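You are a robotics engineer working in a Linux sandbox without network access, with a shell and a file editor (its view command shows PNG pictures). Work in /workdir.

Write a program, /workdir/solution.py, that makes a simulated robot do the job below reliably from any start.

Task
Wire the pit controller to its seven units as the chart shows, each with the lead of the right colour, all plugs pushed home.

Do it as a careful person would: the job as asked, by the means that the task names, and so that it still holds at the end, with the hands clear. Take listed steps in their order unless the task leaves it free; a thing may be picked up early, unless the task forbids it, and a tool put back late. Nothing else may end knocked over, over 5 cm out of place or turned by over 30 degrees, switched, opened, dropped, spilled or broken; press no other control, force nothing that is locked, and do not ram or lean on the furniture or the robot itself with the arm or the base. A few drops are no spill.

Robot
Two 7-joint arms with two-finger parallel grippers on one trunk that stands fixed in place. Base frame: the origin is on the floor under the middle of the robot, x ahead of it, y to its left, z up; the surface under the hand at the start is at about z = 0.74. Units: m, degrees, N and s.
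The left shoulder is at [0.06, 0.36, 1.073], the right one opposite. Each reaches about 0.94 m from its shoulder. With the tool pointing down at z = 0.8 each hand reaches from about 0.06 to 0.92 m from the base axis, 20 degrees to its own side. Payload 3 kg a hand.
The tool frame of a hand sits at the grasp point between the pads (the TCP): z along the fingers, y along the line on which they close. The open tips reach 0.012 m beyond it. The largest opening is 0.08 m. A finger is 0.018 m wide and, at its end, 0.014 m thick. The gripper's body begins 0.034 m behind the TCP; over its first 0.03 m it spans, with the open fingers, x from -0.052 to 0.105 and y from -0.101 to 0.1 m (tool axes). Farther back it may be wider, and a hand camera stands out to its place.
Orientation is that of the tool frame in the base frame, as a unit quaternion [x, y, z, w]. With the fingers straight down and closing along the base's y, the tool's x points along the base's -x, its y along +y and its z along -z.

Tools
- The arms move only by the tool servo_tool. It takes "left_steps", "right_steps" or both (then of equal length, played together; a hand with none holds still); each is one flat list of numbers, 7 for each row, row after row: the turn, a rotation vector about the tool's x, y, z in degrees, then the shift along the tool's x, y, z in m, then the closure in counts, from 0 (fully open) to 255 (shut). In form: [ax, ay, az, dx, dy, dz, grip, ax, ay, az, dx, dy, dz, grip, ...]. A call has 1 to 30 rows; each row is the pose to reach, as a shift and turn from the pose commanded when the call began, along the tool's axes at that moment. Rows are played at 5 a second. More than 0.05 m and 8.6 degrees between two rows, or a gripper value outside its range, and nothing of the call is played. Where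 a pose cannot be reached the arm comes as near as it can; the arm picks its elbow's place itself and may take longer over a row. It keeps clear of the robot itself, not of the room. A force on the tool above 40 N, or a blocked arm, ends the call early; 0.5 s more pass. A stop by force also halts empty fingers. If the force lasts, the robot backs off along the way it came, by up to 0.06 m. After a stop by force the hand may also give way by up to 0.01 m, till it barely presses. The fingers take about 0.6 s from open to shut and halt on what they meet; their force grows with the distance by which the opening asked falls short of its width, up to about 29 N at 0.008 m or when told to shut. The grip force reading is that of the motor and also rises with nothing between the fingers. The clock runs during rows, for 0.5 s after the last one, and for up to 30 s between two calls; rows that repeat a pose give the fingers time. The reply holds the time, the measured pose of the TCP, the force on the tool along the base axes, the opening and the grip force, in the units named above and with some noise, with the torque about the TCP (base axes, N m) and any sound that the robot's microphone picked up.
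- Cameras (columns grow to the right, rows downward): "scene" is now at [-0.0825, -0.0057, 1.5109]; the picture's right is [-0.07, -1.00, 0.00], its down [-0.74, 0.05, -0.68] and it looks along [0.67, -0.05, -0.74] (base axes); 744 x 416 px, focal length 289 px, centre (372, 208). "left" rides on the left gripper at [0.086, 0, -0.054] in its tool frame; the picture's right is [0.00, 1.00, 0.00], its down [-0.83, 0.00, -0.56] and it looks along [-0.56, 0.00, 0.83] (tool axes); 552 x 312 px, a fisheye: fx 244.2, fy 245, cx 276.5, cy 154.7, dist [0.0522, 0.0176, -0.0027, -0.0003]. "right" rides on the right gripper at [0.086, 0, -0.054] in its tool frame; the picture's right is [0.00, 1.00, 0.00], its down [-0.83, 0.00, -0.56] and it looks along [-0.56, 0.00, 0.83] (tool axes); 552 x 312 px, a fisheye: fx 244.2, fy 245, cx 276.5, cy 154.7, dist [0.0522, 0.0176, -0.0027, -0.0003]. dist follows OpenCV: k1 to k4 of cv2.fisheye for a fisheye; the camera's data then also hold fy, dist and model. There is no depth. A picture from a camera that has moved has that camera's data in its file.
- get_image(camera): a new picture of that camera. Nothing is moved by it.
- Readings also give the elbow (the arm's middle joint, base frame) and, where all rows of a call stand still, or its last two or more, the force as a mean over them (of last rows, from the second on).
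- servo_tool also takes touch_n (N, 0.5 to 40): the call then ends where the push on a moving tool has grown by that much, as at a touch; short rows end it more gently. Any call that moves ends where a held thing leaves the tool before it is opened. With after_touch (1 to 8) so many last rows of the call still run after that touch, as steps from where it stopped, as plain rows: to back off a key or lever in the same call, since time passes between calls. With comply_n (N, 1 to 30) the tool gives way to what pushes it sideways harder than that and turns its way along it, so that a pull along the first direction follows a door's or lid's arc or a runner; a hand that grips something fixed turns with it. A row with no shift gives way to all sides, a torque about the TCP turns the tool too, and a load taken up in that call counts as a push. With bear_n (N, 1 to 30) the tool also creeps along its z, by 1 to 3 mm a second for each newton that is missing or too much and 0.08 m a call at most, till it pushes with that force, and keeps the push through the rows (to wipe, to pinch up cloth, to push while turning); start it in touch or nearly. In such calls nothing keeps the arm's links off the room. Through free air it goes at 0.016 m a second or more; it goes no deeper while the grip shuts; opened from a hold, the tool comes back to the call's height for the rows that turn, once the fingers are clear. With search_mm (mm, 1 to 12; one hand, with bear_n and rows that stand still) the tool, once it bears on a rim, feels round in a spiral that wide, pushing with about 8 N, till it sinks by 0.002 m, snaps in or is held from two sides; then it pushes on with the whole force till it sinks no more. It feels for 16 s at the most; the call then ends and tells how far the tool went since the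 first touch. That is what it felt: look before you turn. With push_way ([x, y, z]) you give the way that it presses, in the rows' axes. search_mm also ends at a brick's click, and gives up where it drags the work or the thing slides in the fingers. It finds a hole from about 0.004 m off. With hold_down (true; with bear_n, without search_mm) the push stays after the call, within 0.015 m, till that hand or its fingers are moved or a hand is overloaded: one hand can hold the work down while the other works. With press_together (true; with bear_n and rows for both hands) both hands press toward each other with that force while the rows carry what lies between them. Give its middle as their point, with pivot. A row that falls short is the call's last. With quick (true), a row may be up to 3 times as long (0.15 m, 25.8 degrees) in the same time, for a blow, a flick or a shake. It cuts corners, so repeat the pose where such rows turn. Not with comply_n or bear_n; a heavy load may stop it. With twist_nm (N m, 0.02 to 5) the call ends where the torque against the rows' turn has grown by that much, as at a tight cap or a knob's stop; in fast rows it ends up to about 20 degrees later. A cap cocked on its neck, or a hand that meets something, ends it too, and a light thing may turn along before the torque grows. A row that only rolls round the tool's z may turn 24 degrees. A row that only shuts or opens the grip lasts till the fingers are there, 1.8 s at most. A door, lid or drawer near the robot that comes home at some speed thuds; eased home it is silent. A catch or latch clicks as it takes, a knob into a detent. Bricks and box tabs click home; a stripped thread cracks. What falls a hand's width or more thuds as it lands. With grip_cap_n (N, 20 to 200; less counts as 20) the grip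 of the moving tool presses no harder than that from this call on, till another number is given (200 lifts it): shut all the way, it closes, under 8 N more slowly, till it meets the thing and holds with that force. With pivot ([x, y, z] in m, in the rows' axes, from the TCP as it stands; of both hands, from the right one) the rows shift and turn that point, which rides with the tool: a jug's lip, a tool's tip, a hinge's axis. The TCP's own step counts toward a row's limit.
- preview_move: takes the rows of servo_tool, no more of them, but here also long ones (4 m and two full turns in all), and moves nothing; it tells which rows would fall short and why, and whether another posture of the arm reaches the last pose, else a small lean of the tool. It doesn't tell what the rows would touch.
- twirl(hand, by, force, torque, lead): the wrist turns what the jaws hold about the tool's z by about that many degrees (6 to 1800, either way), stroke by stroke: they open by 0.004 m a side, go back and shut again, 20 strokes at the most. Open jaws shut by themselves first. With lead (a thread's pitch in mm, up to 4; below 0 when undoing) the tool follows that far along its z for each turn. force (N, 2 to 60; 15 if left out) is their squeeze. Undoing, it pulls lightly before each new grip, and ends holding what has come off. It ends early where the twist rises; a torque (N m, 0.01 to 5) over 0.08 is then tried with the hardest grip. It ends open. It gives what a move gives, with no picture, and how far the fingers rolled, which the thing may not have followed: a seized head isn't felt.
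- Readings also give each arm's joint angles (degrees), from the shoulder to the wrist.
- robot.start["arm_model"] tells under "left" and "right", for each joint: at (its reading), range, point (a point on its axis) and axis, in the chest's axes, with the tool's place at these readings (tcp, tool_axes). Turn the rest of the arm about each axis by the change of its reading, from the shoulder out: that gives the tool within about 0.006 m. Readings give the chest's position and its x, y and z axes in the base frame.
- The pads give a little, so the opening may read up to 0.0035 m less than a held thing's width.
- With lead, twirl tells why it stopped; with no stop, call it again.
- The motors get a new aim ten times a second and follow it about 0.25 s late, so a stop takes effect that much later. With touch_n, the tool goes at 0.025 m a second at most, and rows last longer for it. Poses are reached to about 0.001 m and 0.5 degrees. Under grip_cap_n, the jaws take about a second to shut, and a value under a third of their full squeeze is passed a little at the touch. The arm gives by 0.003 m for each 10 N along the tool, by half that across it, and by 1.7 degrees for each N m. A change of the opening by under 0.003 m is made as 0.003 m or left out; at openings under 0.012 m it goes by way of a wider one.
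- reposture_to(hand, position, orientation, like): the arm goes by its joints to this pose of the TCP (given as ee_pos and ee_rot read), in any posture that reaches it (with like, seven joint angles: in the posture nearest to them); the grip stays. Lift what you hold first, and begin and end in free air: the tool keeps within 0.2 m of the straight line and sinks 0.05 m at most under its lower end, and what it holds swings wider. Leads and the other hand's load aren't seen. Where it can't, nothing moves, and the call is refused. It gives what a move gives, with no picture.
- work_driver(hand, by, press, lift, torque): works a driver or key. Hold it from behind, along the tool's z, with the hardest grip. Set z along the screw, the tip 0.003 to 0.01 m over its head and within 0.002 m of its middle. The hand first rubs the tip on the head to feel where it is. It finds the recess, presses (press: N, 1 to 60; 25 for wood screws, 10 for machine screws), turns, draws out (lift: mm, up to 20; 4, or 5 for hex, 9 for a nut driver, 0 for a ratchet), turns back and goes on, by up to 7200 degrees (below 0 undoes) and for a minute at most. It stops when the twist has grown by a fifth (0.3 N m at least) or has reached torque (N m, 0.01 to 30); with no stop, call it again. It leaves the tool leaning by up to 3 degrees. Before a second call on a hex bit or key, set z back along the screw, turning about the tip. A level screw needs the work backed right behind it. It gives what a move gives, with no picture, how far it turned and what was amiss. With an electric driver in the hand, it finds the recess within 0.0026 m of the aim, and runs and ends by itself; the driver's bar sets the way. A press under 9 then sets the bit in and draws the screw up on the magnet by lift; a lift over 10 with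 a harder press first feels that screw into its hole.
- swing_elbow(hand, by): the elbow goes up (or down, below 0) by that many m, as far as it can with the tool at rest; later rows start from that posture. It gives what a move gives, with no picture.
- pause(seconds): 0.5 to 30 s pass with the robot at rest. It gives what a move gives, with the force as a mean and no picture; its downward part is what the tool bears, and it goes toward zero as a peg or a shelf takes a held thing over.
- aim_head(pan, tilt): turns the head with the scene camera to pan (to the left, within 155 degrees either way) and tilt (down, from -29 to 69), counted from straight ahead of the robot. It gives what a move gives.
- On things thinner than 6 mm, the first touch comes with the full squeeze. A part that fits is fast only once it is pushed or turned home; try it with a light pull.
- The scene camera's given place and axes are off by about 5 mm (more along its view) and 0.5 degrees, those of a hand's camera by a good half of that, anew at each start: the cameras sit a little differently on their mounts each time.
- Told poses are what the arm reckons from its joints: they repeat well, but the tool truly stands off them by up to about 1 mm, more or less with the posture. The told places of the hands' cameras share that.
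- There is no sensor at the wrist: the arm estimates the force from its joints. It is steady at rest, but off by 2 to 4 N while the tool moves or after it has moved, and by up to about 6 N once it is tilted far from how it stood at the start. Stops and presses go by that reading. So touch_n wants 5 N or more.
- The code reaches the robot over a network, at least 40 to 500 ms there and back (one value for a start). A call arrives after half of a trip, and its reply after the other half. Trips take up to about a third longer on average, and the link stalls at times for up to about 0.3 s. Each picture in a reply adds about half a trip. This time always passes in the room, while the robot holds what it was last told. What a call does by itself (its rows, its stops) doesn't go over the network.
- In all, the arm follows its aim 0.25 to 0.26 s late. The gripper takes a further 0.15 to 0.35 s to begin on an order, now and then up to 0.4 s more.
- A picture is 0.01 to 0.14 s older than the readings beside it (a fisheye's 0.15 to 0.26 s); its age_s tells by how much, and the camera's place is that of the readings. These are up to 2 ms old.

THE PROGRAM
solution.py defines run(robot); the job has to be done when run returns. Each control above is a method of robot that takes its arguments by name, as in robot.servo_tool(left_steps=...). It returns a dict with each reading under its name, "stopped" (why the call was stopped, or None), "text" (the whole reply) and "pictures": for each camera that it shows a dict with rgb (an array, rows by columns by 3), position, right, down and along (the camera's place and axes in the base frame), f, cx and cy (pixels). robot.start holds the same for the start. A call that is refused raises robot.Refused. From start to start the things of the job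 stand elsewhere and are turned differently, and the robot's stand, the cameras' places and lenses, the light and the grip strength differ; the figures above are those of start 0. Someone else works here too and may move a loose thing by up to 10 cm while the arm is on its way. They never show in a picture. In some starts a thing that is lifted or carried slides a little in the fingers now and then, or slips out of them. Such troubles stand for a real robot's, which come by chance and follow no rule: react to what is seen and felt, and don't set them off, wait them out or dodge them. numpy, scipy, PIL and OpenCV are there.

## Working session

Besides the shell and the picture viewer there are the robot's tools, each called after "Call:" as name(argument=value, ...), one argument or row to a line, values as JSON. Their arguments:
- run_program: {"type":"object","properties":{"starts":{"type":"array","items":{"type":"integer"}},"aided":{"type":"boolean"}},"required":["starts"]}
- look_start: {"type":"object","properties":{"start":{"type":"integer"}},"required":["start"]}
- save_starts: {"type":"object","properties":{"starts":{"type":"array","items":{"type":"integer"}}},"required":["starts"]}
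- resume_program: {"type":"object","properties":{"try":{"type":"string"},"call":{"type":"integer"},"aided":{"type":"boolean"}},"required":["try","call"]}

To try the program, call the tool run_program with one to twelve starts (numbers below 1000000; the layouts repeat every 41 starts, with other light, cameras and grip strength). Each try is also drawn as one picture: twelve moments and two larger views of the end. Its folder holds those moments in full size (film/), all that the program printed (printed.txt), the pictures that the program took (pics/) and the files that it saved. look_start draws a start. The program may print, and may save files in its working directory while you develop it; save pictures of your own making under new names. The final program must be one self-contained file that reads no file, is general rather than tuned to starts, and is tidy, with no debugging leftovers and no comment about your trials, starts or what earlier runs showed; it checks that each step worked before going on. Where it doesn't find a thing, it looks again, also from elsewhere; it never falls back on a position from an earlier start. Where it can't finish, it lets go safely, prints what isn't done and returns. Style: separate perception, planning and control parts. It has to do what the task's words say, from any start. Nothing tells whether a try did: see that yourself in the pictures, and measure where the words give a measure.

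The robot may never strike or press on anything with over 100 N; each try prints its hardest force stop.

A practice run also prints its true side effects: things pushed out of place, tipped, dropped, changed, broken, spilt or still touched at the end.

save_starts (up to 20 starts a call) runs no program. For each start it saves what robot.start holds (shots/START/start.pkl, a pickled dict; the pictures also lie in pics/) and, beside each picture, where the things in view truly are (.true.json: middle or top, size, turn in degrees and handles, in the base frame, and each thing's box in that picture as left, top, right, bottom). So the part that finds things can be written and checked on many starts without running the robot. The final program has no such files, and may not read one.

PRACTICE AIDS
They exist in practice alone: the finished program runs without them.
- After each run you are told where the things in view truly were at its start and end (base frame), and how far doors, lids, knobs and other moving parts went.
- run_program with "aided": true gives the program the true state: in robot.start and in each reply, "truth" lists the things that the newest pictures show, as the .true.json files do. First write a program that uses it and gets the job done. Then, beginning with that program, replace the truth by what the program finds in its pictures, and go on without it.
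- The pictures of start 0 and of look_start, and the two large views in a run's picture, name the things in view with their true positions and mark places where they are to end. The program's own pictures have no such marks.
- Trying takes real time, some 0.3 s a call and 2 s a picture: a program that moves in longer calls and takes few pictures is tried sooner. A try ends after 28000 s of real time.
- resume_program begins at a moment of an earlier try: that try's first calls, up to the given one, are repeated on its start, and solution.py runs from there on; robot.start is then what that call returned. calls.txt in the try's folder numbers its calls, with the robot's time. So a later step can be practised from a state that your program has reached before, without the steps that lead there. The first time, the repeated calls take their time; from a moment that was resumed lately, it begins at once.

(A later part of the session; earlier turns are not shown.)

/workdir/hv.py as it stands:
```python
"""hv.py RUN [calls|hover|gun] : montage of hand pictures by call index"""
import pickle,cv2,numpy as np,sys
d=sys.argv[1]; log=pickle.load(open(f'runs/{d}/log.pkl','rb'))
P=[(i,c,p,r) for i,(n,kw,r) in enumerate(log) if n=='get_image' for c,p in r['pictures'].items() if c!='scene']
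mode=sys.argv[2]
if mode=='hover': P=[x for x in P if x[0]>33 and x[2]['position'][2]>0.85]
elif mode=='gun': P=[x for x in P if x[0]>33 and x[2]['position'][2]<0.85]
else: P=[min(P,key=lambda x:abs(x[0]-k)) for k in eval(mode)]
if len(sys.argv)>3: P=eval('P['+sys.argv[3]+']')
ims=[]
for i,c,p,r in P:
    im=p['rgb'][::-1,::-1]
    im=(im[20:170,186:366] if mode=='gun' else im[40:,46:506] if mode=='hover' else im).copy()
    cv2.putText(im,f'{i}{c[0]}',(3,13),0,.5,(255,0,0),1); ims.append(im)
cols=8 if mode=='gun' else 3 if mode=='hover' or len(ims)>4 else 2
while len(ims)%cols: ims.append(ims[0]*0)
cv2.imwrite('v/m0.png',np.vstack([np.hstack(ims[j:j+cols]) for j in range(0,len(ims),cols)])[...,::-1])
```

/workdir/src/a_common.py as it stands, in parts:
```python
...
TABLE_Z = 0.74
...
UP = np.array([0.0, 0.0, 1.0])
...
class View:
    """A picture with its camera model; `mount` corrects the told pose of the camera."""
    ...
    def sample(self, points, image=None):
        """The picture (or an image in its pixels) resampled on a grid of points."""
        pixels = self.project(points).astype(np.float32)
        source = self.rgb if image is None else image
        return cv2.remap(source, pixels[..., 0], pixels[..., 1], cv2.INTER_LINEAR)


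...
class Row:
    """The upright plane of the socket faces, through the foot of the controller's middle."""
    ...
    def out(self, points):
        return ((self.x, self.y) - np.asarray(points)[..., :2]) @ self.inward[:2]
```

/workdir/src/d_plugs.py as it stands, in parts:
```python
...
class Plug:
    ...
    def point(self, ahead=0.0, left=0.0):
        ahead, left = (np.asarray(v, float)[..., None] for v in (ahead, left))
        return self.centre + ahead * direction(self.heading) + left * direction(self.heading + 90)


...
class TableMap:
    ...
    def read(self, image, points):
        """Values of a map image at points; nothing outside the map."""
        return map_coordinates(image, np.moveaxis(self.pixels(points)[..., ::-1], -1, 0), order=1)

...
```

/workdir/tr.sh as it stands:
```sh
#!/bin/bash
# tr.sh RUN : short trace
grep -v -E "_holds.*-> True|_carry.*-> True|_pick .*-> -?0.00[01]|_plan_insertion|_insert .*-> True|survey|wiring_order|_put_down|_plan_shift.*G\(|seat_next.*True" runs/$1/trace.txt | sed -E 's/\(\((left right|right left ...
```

View /workdir/v/m0.png

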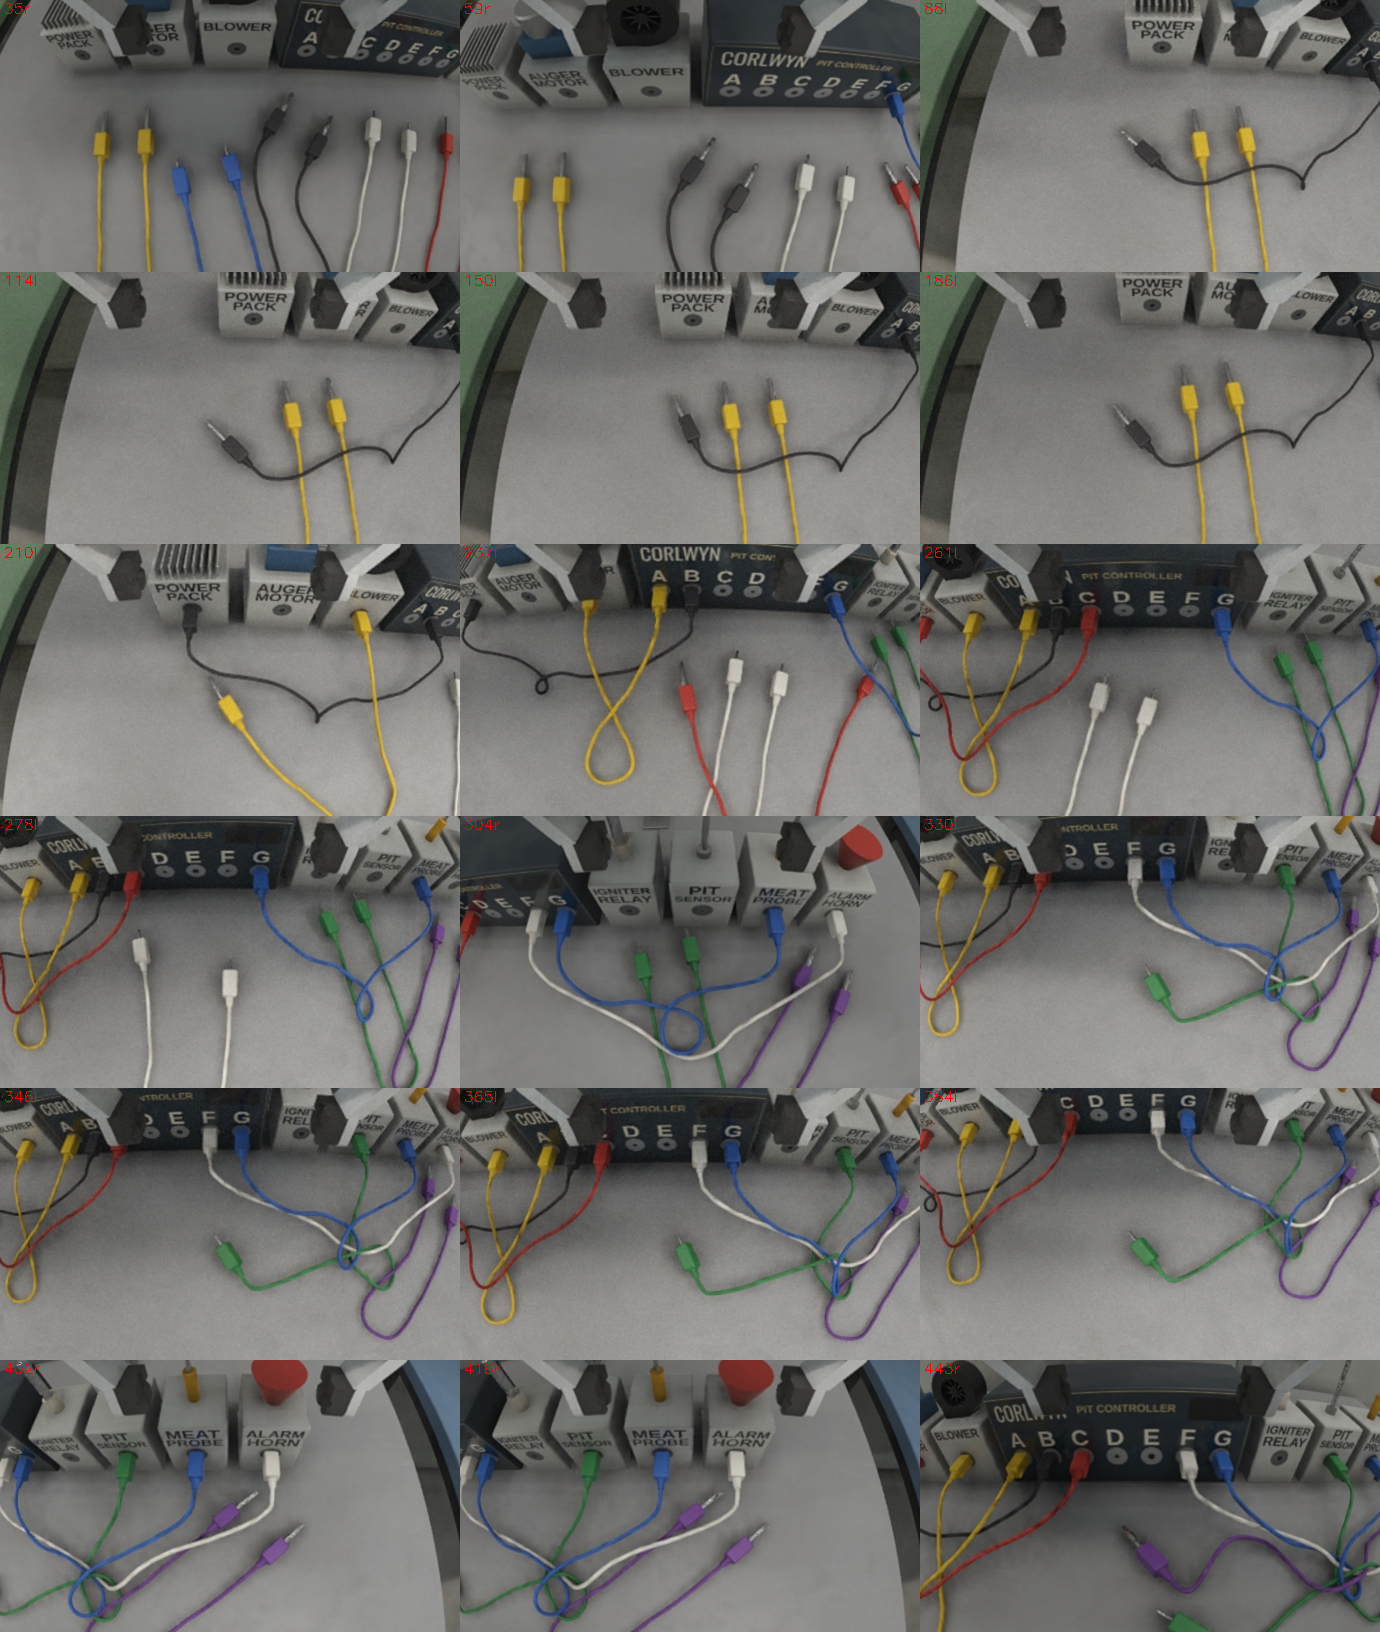

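```bash
cd /workdir && cat > calls.py <<'EOF'
import pickle,numpy as np,sys
from scipy.spatial.transform import Rotation as R
d=sys.argv[1]; log=pickle.load(open(f'runs/{d}/log.pkl','rb')); (x,y,h),_=pickle.load(open(f'runs/{d}/cal.pkl','rb'))
for i in eval(sys.argv[2]):
    n,kw,r=log[i]
    if n!='servo_tool': print(i,n,r['text'][:150] if n=='preview_move' else ''); continue
    a='left' if 'left_steps' in kw else 'right'; st=np.reshape(kw[a+'_steps'],(-1,7)); p=r[a+'_ee_pos']
    e=R.from_quat(r[a+'_ee_rot']).as_euler('ZYX',degrees=True); z=R.from_quat(r[a+'_ee_rot']).apply([0,0,1])
    print(i,a[0],f"t{r['time_s']:.0f} n{len(st)} g{st[-1,6]:.0f}",*[f'{k[:5]}' for k in kw if 'steps' not in k],f"s{p[1]-y:.4f} o{x-p[0]:.4f} z{p[2]:.4f} w{r[a+'_gripper_width']*1000:.1f} gf{r[a+'_grip_force']} F{r[a+'_force']}",r.get('heard',''),(r['stopped'] or '').split('):')[-1][:60],*[v for k,v in r.items() if 'went' in k])
EOF
python3 calls.py 010_start5 "list(range(332,337))+list(range(76,83))+list(range(94,101))+list(range(228,232))+list(range(267,275))"; python3 hv.py 010_start5 gun
```

```text
332 l t863 n12 g159 s-0.1025 o0.1464 z0.8010 w29.7 gf0.2 F[-0.7, -2.4, 0.6]  
333 l t866 n9 g159 touch s-0.1029 o0.1481 z0.7591 w29.7 gf0.1 F[-2.7, -3.2, 3.1]  
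334 l t868 n3 g255 s-0.1029 o0.1480 z0.7591 w19.0 gf32.5 F[-2.5, -3.3, 3.1]  
335 l t869 n3 g159 s-0.1029 o0.1480 z0.7591 w30.2 gf0.2 F[-2.5, -3.1, 3.1]  
336 l t870 n3 g159 s-0.1027 o0.1476 z0.8796 w30.2 gf0.1 F[-1.3, -1.7, 1.3]  
76 l t200 n9 g159 touch s0.0992 o0.0829 z0.7601 w29.7 gf0.0 F[1.8, -0.3, 1.2]  
77 l t202 n3 g255 s0.0992 o0.0830 z0.7602 w13.7 gf31.8 F[1.0, -0.1, 0.8]  
78 l t219 n12 g255 touch s0.3856 o0.0647 z0.7916 w13.7 gf32.0 F[0.1, 0.7, 1.7]  
79 get_image 
80 l t220 n11 g255 touch s0.3856 o0.0620 z0.7920 w14.0 gf32.4 F[-2.5, -3.0, 1.6]   the force on the tool changed by as much as was asked; the 
81 l t226 n5 g255 bear_ searc push_ s0.3841 o0.0341 z0.7931 w13.7 gf31.7 F[0.1, 0.1, 0.4] snap  it sank and bears again, or is held from two sides; the com [0.0203, -0.0015, 0.0008]
82 l t228 n8 g255 s0.3844 o0.0703 z0.7927 w13.7 gf32.1 F[-0.3, -2.1, 1.2] pop 
94 get_image 
95 l t261 n11 g255 touch s0.3849 o0.0552 z0.7919 w14.0 gf31.9 F[1.2, -0.4, 1.1]   the force on the tool changed by as much as was asked; the 
96 l t265 n5 g255 bear_ searc push_ s0.3840 o0.0411 z0.7926 w14.0 gf32.1 F[-1.9, -1.3, -1.0]   it sank and bears again, or is held from two sides; the com [0.0126, -0.0006, -0.0002]
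97 l t267 n6 g255 s0.3841 o0.0705 z0.7928 w14.0 gf32.2 F[1.4, -1.1, 1.2]  
98 l t272 n3 g255 touch s0.3870 o0.1325 z0.8248 w14.0 gf32.0 F[-0.4, -0.8, 0.5]  
99 l t275 n13 g255 touch s0.3869 o0.1330 z0.7612 w14.0 gf32.0 F[-0.5, -1.0, 2.5]  
100 l t276 n3 g159 s0.3869 o0.1330 z0.7613 w30.2 gf0.2 F[-0.5, -0.8, 2.7]  
228 get_image 
229 l t554 n11 g255 touch s0.0352 o0.0544 z0.7924 w14.0 gf32.5 F[-0.6, -1.4, 1.0]   the force on the tool changed by as much as was asked; the 
230 l t558 n5 g255 bear_ searc push_ s0.0345 o0.0367 z0.7922 w14.0 gf31.8 F[3.4, -2.3, -0.2]   it sank and bears again, or is held from two sides; the com [0.0094, -0.0006, -0.0001]
231 l t560 n7 g255 s0.0351 o0.0718 z0.7925 w14.0 gf32.1 F[-0.6, 0.3, 2.9]  
267 get_image 
268 l t667 n11 g255 touch s-0.0730 o0.0357 z0.7923 w14.0 gf31.9 F[3.1, -4.1, 1.1]   the force on the tool changed by as much as was asked; the 
269 l t684 n5 g255 bear_ searc push_ s-0.0728 o0.0315 z0.7936 w14.0 gf32.2 F[-6.7, -1.5, 0.0]   [0.0022, 0.0006, 0.0011]
270 l t686 n8 g255 s-0.0709 o0.0666 z0.7937 w14.3 gf32.1 F[0.3, -2.6, 0.5]  
271 l t691 n3 g255 touch s-0.0747 o0.1333 z0.8245 w14.3 gf32.4 F[0.9, -2.0, 0.9]  
272 l t695 n13 g255 touch s-0.0748 o0.1336 z0.7613 w14.3 gf32.2 F[-0.3, -1.9, 3.0]   the force on the tool changed by as much as was asked; the 
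273 l t696 n3 g159 s-0.0748 o0.1336 z0.7612 w30.2 gf0.0 F[-0.2, -1.6, 2.4]  
274 l t698 n3 g159 s-0.0746 o0.1342 z0.8798 w30.2 gf0.0 F[0.1, -2.1, 2.0]  
```

View /workdir/v/m0.png

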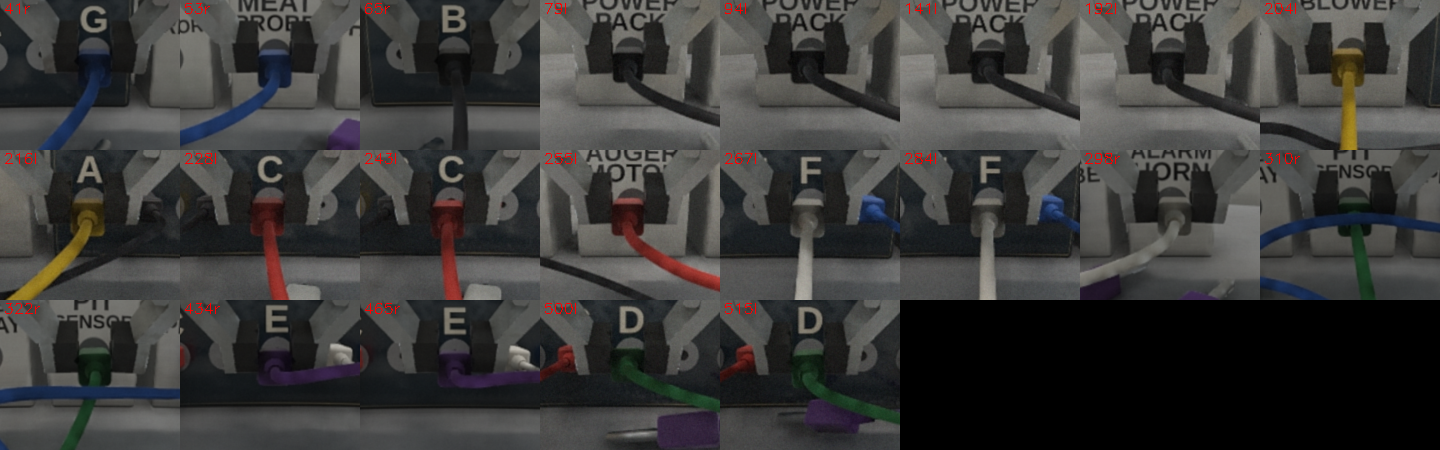

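```bash
cd /workdir && sed -i 's#s/0\\.(\[0-9\])/.\\1/g#s/([^0-9])0\\.([0-9])/\\1.\\2/g#' tr.sh && cat > ins.py <<'EOF'
import pickle,numpy as np,sys,re
for d in sys.argv[1:]:
    log=pickle.load(open(f'runs/{d}/log.pkl','rb')); (x,y,h),_=pickle.load(open(f'runs/{d}/cal.pkl','rb'))
    col=None; out=[]
    for l in open(f'runs/{d}/trace.txt'):
        m=re.search(r' _find (\w+)',l)
        if m: col=m[1]
        m=re.match(r'(\d+)-(\d+) t\d+ _insert (\w+) G\(d(\d+) turn(\S+)',l)
        if not m: continue
        a=m[3]; s=f'{m[1]} {col[:3]} {a[0]} turn{m[5]}:'
        for i in range(int(m[1]),int(m[2])+1):
            n,kw,r=log[i]
            if n!='servo_tool': continue
            p=r[a+'_ee_pos']; go=(x-p[0])-(p[1]-y)*np.radians(h)
            s+=f" {'S' if 'search_mm' in kw else 'T' if 'touch_n' in kw else 'm'}{go*1000-int(m[4]):.1f}"+(f"({r['time_s']-log[i-1][2]['time_s']:.0f}s" +''.join(f" {v[1]*1000:.1f},{v[2]*1000:.1f}" for k,v in r.items() if 'went' in k)+')' if 'search_mm' in kw else '')+(' '+r['heard'].strip() if r.get('heard') else '')
        out.append(s)
    print(d); 
    for i in range(0,len(out),2): print('  '+' | '.join(f'{o:62s}' for o in out[i:i+2]))
EOF
python3 ins.py 010_start0 010_start5 010_start26; ./tr.sh 010_start26 | head -60
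```

```text
010_start0
  42 yel l turn0: T20.6 S1.5(4s 0.0,0.5) snap                    | 54 yel l turn0: T22.9 S1.6(4s 0.6,0.4) snap                   
  68 red r turn0: T20.3 S1.4(4s -0.1,0.9) snap                   | 81 red l turn0: T21.5 S1.5(4s -0.2,0.9) snap                  
  94 whi r turn0: T15.6 S1.9(4s -0.4,0.8) snap                   | 118 whi r turn0: T13.6 S7.8(3s 0.8,2.3) m44.6                 
  144 whi r turn20: T11.5 S0.5(4s 0.3,1.0) snap                  | 156 gre r turn0: T11.6 S1.1(4s -0.1,0.7) snap                 
  168 gre r turn20: T11.5 S2.3(14s 0.5,0.3) snap                 | 180 pur r turn0: T20.1 S0.4(5s 0.4,0.1) snap                  
  192 pur r turn0: T28.7 S0.5(5s 1.1,0.7) snap                   | 204 blu r turn0: T14.3 S1.5(4s 0.2,0.7) snap                  
  216 blu r turn0: T15.8 S8.9(3s 0.2,1.3) m44.3                  | 231 blu r turn0: T14.0 S3.0(4s 0.6,0.5) snap                  
  315 bla r turn0: T15.0 S3.2(9s 0.3,0.6) snap                  
010_start5
  42 blu r turn0: T14.0 S0.7(4s -0.2,0.7) snap                   | 54 blu r turn0: T14.1 S0.5(4s -0.3,2.0) snap                  
  66 bla r turn0: T29.9 S2.1(5s -0.2,1.0) snap                   | 80 bla l turn0: T36.1 S8.2(6s -1.5,0.8) snap m44.4 pop        
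  95 bla l turn0: T29.3 S15.2(4s -0.6,-0.2) m44.6                | 142 bla l turn0: T30.9 S13.6(7s -0.2,-0.7) m45.0              
  193 bla l turn0: T29.7 S1.2(7s -0.9,-0.1) snap                 | 205 yel l turn0: T31.4 S1.4(6s -0.7,0.3) snap                 
  217 yel l turn0: T29.6 S1.1(5s -0.5,0.0) snap                  | 229 red l turn0: T28.4 S10.7(4s -0.6,-0.1) m45.8              
  244 red l turn0: T21.5 S2.0(4s -1.0,0.9) snap                  | 256 red l turn0: T30.8 S2.7(6s -1.1,0.6) snap                 
  268 whi l turn0: T9.7 S5.5(17s 0.6,1.1) m40.6                  | 285 whi l turn0: T14.6 S1.9(4s -0.2,0.8) snap                 
  299 whi r turn0: T13.2 S0.2(5s 0.4,1.0) snap                   | 323 gre r turn0: T14.2 S1.4(4s 0.1,1.2) snap                  
  435 pur r turn0: T28.9 S13.3(6s -1.4,0.2) m44.3                | 466 pur r turn0: T28.4 S14.0(6s 0.0,-0.1) m44.8               
  501 gre l turn0: T13.6 S5.8(7s -0.9,0.3) m44.1                 | 516 gre l turn0: T13.8 S0.0(4s -1.1,0.8) snap                 
010_start26
  42 blu r turn0: T13.3 S0.7(4s 0.2,0.9) snap                    | 65 blu r turn0: T10.4 S6.0(17s -0.2,-0.6) m42.0               
  80 blu r turn0: T14.2 S9.5(8s -0.2,1.3) m44.3                  | 141 bla r turn0: T23.1 S0.1(4s 0.5,0.9) snap                  
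  154 bla l turn0: T21.2 S0.7(4s 0.1,1.1) snap                   | 166 yel l turn0: T21.0 S2.0(4s -0.5,0.5) snap                 
  178 yel l turn0: T27.1 S9.3(4s 0.1,0.5) m45.2                  | 193 yel l turn0: T30.5 S1.9(6s -0.1,-1.1) snap                
  218 red r turn0: T17.6 S-0.3(15s 0.6,0.9) snap                 | 243 red l turn0: T28.6 S1.1(5s -0.2,0.8) snap                 
  256 whi r turn0: T13.5 S2.1(4s 0.5,0.8) snap                   | 313 whi r turn0: T14.1 S9.0(12s -1.1,0.2) m44.9               
  430 pur r turn0: T20.7 S-0.1(5s -0.6,0.9) snap                 | 442 pur r turn0: T17.9 S8.5(3s -0.4,0.3) m44.4                
  459 pur r turn0: T20.3 S-0.3(4s -0.4,0.8) snap                 | 558 blu r turn0: T14.1 S3.7(4s -0.1,0.4) snap                 
34-35 t55 _find blue -> blue(s.207 o.034 h-1 q.81) -.1080) 
37-45 t90 _plug_in right G(d26 w30 c.00) -.1080 -> True  | w24.0 [s-.108 o.068 z.862] 
46-47 t93 _find blue -> blue(s.220 o.059 h58 q.72) -.3300) 
49-56 t112 _shift right G(d13 turn-30 w40 c.89) ([s.225 o.120 z.760] .) -> True  | w40.2 [s.225 o.121 z.879] 
57-58 t114 _find blue -> blue(s.218 o.122 h50 q.71) -.3300) 
65-67 t170 _insert right G(d26 w30 c.00) -.3300 -> False  | w13.8 [s-.329 o.068 z.793]  
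60-71 t193 _plug_in right G(d26 w30 c.00) -.3300 -> False  | w30.0 [s.038 o.152 z.880]  
72-73 t195 _find blue -> blue(s.042 o.134 h49 q.71) -.3300) 
80-82 t235 _insert right G(d26 w30 c.00) -.3300 -> False  | w14.1 [s-.331 o.070 z.794]  
75-86 t248 _plug_in right G(d26 w30 c.00) -.3300 -> False  | w30.0 [s-.213 o.113 z.880]  
87-88 t251 _find blue -> blue(s-.211 o.092 h-34 q.71) -.3300) 
90-97 t271 _shift right G(d26 w28 c.17) ([s-.187 o.153 z.760] .) -> True  | w28.2 [s-.188 o.153 z.880]  
98-99 t273 _find blue -> blue(s-.194 o.137 h-46 q.87) -.3300) 
101-105 t284 _plug_in right G(d26 w30 c.00) -.3300 -> False  | w29.4 [s-.184 o.146 z.880]  
106-107 t287 _find blue -> blue(s-.194 o.137 h-47 q.88) -.3300) 
109-113 t298 _plug_in right G(d26 w30 c.00) -.3300 -> False  | w29.4 [s-.184 o.145 z.879]  
114-115 t300 _find blue -> blue(s-.193 o.136 h-47 q.88) -.3300) 
117-124 t322 _shift right G(d26 w28 c2.24) ([s-.187 o.113 z.760] .) -> True  | w27.6 [s-.187 o.113 z.879]  
125-126 t325 _find blue -> blue(s-.189 o.100 h-20 q.88) -.3300) 
128-132 t335 _plug_in right G(d26 w30 c.00) -.3300 -> False  | w30.0 [s-.184 o.111 z.880]  
46-132 t335 seat_next_plug blue -> False 
133-134 t338 _find black -> black(s.113 o.069 h-10 q.73) .0720) 
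136-144 t362 _plug_in right G(d26 w30 c.00) .0720 -> True  | w24.0 [s.072 o.068 z.863] 
145-147 t369 _find black -> black(s.165 o.061 h-3 q.74) .3846) 
149-157 t400 _plug_in left G(d26 w30 c.00) .3846 -> True  | w24.0 [s.385 o.068 z.861] 
158-159 t402 _find yellow -> yellow(s.304 o.124 h-19 q.80) .1901) 
161-169 t431 _plug_in left G(d26 w30 c.00) .1901 -> True  | w24.0 [s.190 o.070 z.862] 
170-171 t433 _find yellow -> yellow(s.351 o.100 h38 q.83) .1080) 
178-180 t462 _insert left G(d26 w30 c.00) .1080 -> False  | w13.8 [s.107 o.071 z.792]  
173-184 t474 _plug_in left G(d26 w30 c.00) .1080 -> False  | w30.0 [s.100 o.173 z.879]  
185-186 t476 _find yellow -> yellow(s.090 o.155 h-59 q.77) .1080) 
188-196 t505 _plug_in left G(d26 w30 c.00) .1080 -> True  | w24.0 [s.108 o.069 z.860] 
197-200 t515 _find red -> red(s-.083 o.136 h3 q.80) .0360) 
202-209 t538 _shift right G(d6 w28 c.51) ([s.038 o.133 z.760] .) -> True  | w27.9 [s.037 o.133 z.880] 
210-211 t540 _find red -> red(s.036 o.138 h22 q.80) .0360) 
213-221 t577 _plug_in right G(d26 w30 c.00) .0360 -> True  | w24.0 [s.037 o.067 z.862] 
222-223 t579 _find red -> red(s-.137 o.134 h-17 q.68) .2850) 
225-232 t605 _shift right G(d6 turn15 w34 c.56) ([s.075 o.153 z.760] .) -> True  | w34.2 [s.075 o.152 z.880] 
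233-236 t617 _find red -> red(s.037 o.157 h-26 q.85) .2850) 
238-246 t650 _plug_in left G(d26 w30 c.29) .2850 -> True  | w24.0 [s.285 o.069 z.862] 
247-249 t656 _find white -> white(s-.047 o.034 h-4 q.75) -.0720) 
251-259 t680 _plug_in right G(d26 w30 c.00) -.0720 -> True  | w24.0 [s-.071 o.070 z.862] 
260-261 t682 _find white -> white(s.009 o.039 h-7 q.74) -.4049) 
263-264 t687 _pick right G(d26 turn20 w38 c.90) -> None  | w38.4 [s.011 o.051 z.786]  STOP
263-266 t690 _plug_in right G(d26 turn20 w38 c.90) -.4049 -> False  | w38.4 [s.010 o.051 z.879] 
267-268 t692 _find white -> white(s.008 o.039 h-8 q.74) -.4049) 
270-271 t697 _pick right G(d26 turn20 w38 c.94) -> None  | w38.1 [s.011 o.052 z.785]  STOP
270-273 t700 _plug_in right G(d26 turn20 w38 c.94) -.4049 -> False  | w38.1 [s.010 o.053 z.878] 
274-275 t702 _find white -> white(s.009 o.039 h-7 q.70) -.4049) 
277-278 t707 _pick right G(d34 w28 c.54) -> None  | w28.5 [s.012 o.058 z.785]  STOP
277-280 t709 _shift right G(d34 w28 c.54) ([s-.137 o.161 z.760] .) -> False  | w28.5 [s.012 o.059 z.878] 
281-282 t712 _find white -> white(s.009 o.039 h-8 q.73) -.4049) 
284-291 t736 _shift right G(d58 tilt0 w20 c1.46) ([s-.137 o.185 z.753] .) -> True  | w20.1 [s-.137 o.186 z.879] 
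292-295 t740 _find white -> white(s-.188 o.045 h-48 q.68) -.4049) 
297-304 t760 _shift right G(d34 turn30 w40 c3.34) ([s-.175 o.141 z.760] .) -> True  | w39.9 [s-.175 o.142 z.880]thud 
305-306 t762 _find white -> white(s-.188 o.108 h-54 q.73) -.4049) 
313-315 t802 _insert right G(d26 w30 c.00) -.4049 -> False  | w13.8 [s-.406 o.071 z.794]  
308-319 t814 _plug_in right G(d26 w30 c.00) -.4049 -> False  | w30.0 [s-.412 o.152 z.881]  
320-321 t815 _find white -> white(s-.416 o.140 h-74 q.72) -.4049) 
338-338 t822 _pick right G(d6 turn180 tilt0 w28 c.73) -> None  | w27.9 [s-.424 o.091 z.776]  
```

```bash
cd /workdir && cat > pv.py <<'EOF'
import pickle,numpy as np,sys,re,collections
for d in sys.argv[1:]:
    log=pickle.load(open(f'runs/{d}/log.pkl','rb'))
    L=[(i,r['text'].replace('\n',' ')) for i,(n,kw,r) in enumerate(log) if n=='preview_move' and 'every row is in reach' not in r['text']]
    print(d,len(L),'reposture',[i for i,(n,_,_) in enumerate(log) if n=='reposture_to'])
    last=-9
    for i,t in L:
        if i-last>1: print('  ',i,t[:330])
        last=i
EOF
python3 pv.py 010_start0 010_start5 010_start26 | head -24; python3 - <<'EOF'
import pickle,re,numpy as np
exec(''.join(open(f'/workdir/src/{n}.py').read() for n in ('a_common','b_row','c_chart','d_plugs')))
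import collections
S=collections.defaultdict(list)
for d in ('010_start0','010_start5','010_start26'):
    log=pickle.load(open(f'/workdir/runs/{d}/log.pkl','rb')); rw,M=pickle.load(open(f'/workdir/runs/{d}/cal.pkl','rb')); row=Row(*rw)
    for l in open(f'/workdir/runs/{d}/trace.txt'):
        m=re.search(r' _find (\w+)',l)
        if m: col=m[1]
        m=re.match(r'(\d+)-(\d+) t\d+ _holds (\w+) G\(d(\d+)',l)
        if not m or int(m[1])>int(m[2]): continue
        a=m[3]; v=View(log[int(m[2])][2]['pictures'][a],M[a]); pos=np.array(log[int(m[2])-1][2][a+'_ee_pos'])
        left,z=np.meshgrid(np.linspace(-.005,.005,9),np.linspace(.001,.006,5))
        back=pos+left[...,None]*row.leftward+(z[...,None]-0.0123)*UP
        side,out=np.meshgrid(row.side(pos)+np.linspace(-.1,.1,41),np.linspace(.02,.08,13))
        g=np.median(v.sample(row.point(side,out,TABLE_Z)).reshape(-1,3),axis=0); rel=np.median(v.sample(back),axis=(0,1))/g
        S[col].append((round(float(rel.mean()),2),round(float(np.ptp(rel)/rel.max()),2)))
for k,v in S.items(): print(k,np.min(v,0),np.max(v,0))
EOF
```

```text
010_start0 0 reposture [59]
010_start5 41 reposture [71, 290, 328, 400, 492]
   115 left hand would fall short: row 1, 2, 3, 4, 5 (row 1: joint 3, 7 at its end (1 is at the shoulder); short by 0.003 m and 2.0 degrees; another posture of the arm reaches the last pose)
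   151 left hand would fall short: row 3 (row 3: the arm would meet the robot's body; short by 0.026 m and 0.0 degrees; another posture of the arm reaches the last pose)
   170 left hand would fall short: row 1, 2, 3, 4, 5 (row 1: joint 3, 7 at its end (1 is at the shoulder); short by 0.007 m and 6.0 degrees; another posture of the arm reaches the last pose)
   428 left hand would fall short: row 1, 2, 3, 4, 5 (row 1: the arm would meet the other arm; short by 0.24 m and 18.0 degrees; no clear posture reaches the last pose from here; it does with the tool turned by [-26.0, 0.0, -15.0] degrees about the base axes)
   444 right hand would fall short: row 2 (row 2: joint 2, 5 at its end (1 is at the shoulder); short by 0.032 m and 1.0 degrees; another posture of the arm reaches the last pose)
   475 right hand would fall short: row 2 (row 2: joint 2, 5 at its end (1 is at the shoulder); short by 0.011 m and 1.0 degrees; another posture of the arm reaches the last pose)
010_start26 49 reposture [198, 234, 474]
   322 right hand would fall short: row 1, 2, 3 (row 1: joint 2, 7 at its end (1 is at the shoulder); short by 0.004 m and 6.0 degrees; another posture of the arm reaches the last pose)
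   343 right hand would fall short: row 1, 2, 3 (row 1: joint 2, 7 at its end (1 is at the shoulder); short by 0.005 m and 6.0 degrees; another posture of the arm reaches the last pose)
   358 right hand would fall short: row 1, 2, 3, 4, 5 (row 1: the arm can't take that pose from this posture; short by 0.06 m and 38.0 degrees; another posture of the arm reaches the last pose)
   482 right hand would fall short: row 1, 2, 3, 4 (row 1: joint 2, 7 at its end (1 is at the shoulder); short by 0.008 m and 30.0 degrees; another posture of the arm reaches the last pose)
   499 right hand would fall short: row 1, 2, 3 (row 1: joint 2, 7 at its end (1 is at the shoulder); short by 0.001 m and 3.0 degrees; another posture of the arm reaches the last pose)
   516 right hand would fall short: row 1, 2, 3, 4 (row 1: joint 2, 7 at its end (1 is at the shoulder); short by 0.007 m and 24.0 degrees; another posture of the arm reaches the last pose)
   533 right hand would fall short: row 1, 2, 3, 4 (row 1: joint 2, 7 at its end (1 is at the shoulder); short by 0.015 m and 34.0 degrees; another posture of the arm reaches the last pose)
yellow [0.37 0.71] [0.5  0.74]
red [0.27 0.58] [0.42 0.67]
white [0.58 0.06] [1.16 0.14]
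green [0.26 0.07] [0.97 0.5 ]
purple [0.3  0.38] [0.44 0.48]
blue [0.25 0.48] [0.53 0.63]
black [0.17 0.01] [0.26 0.07]
```

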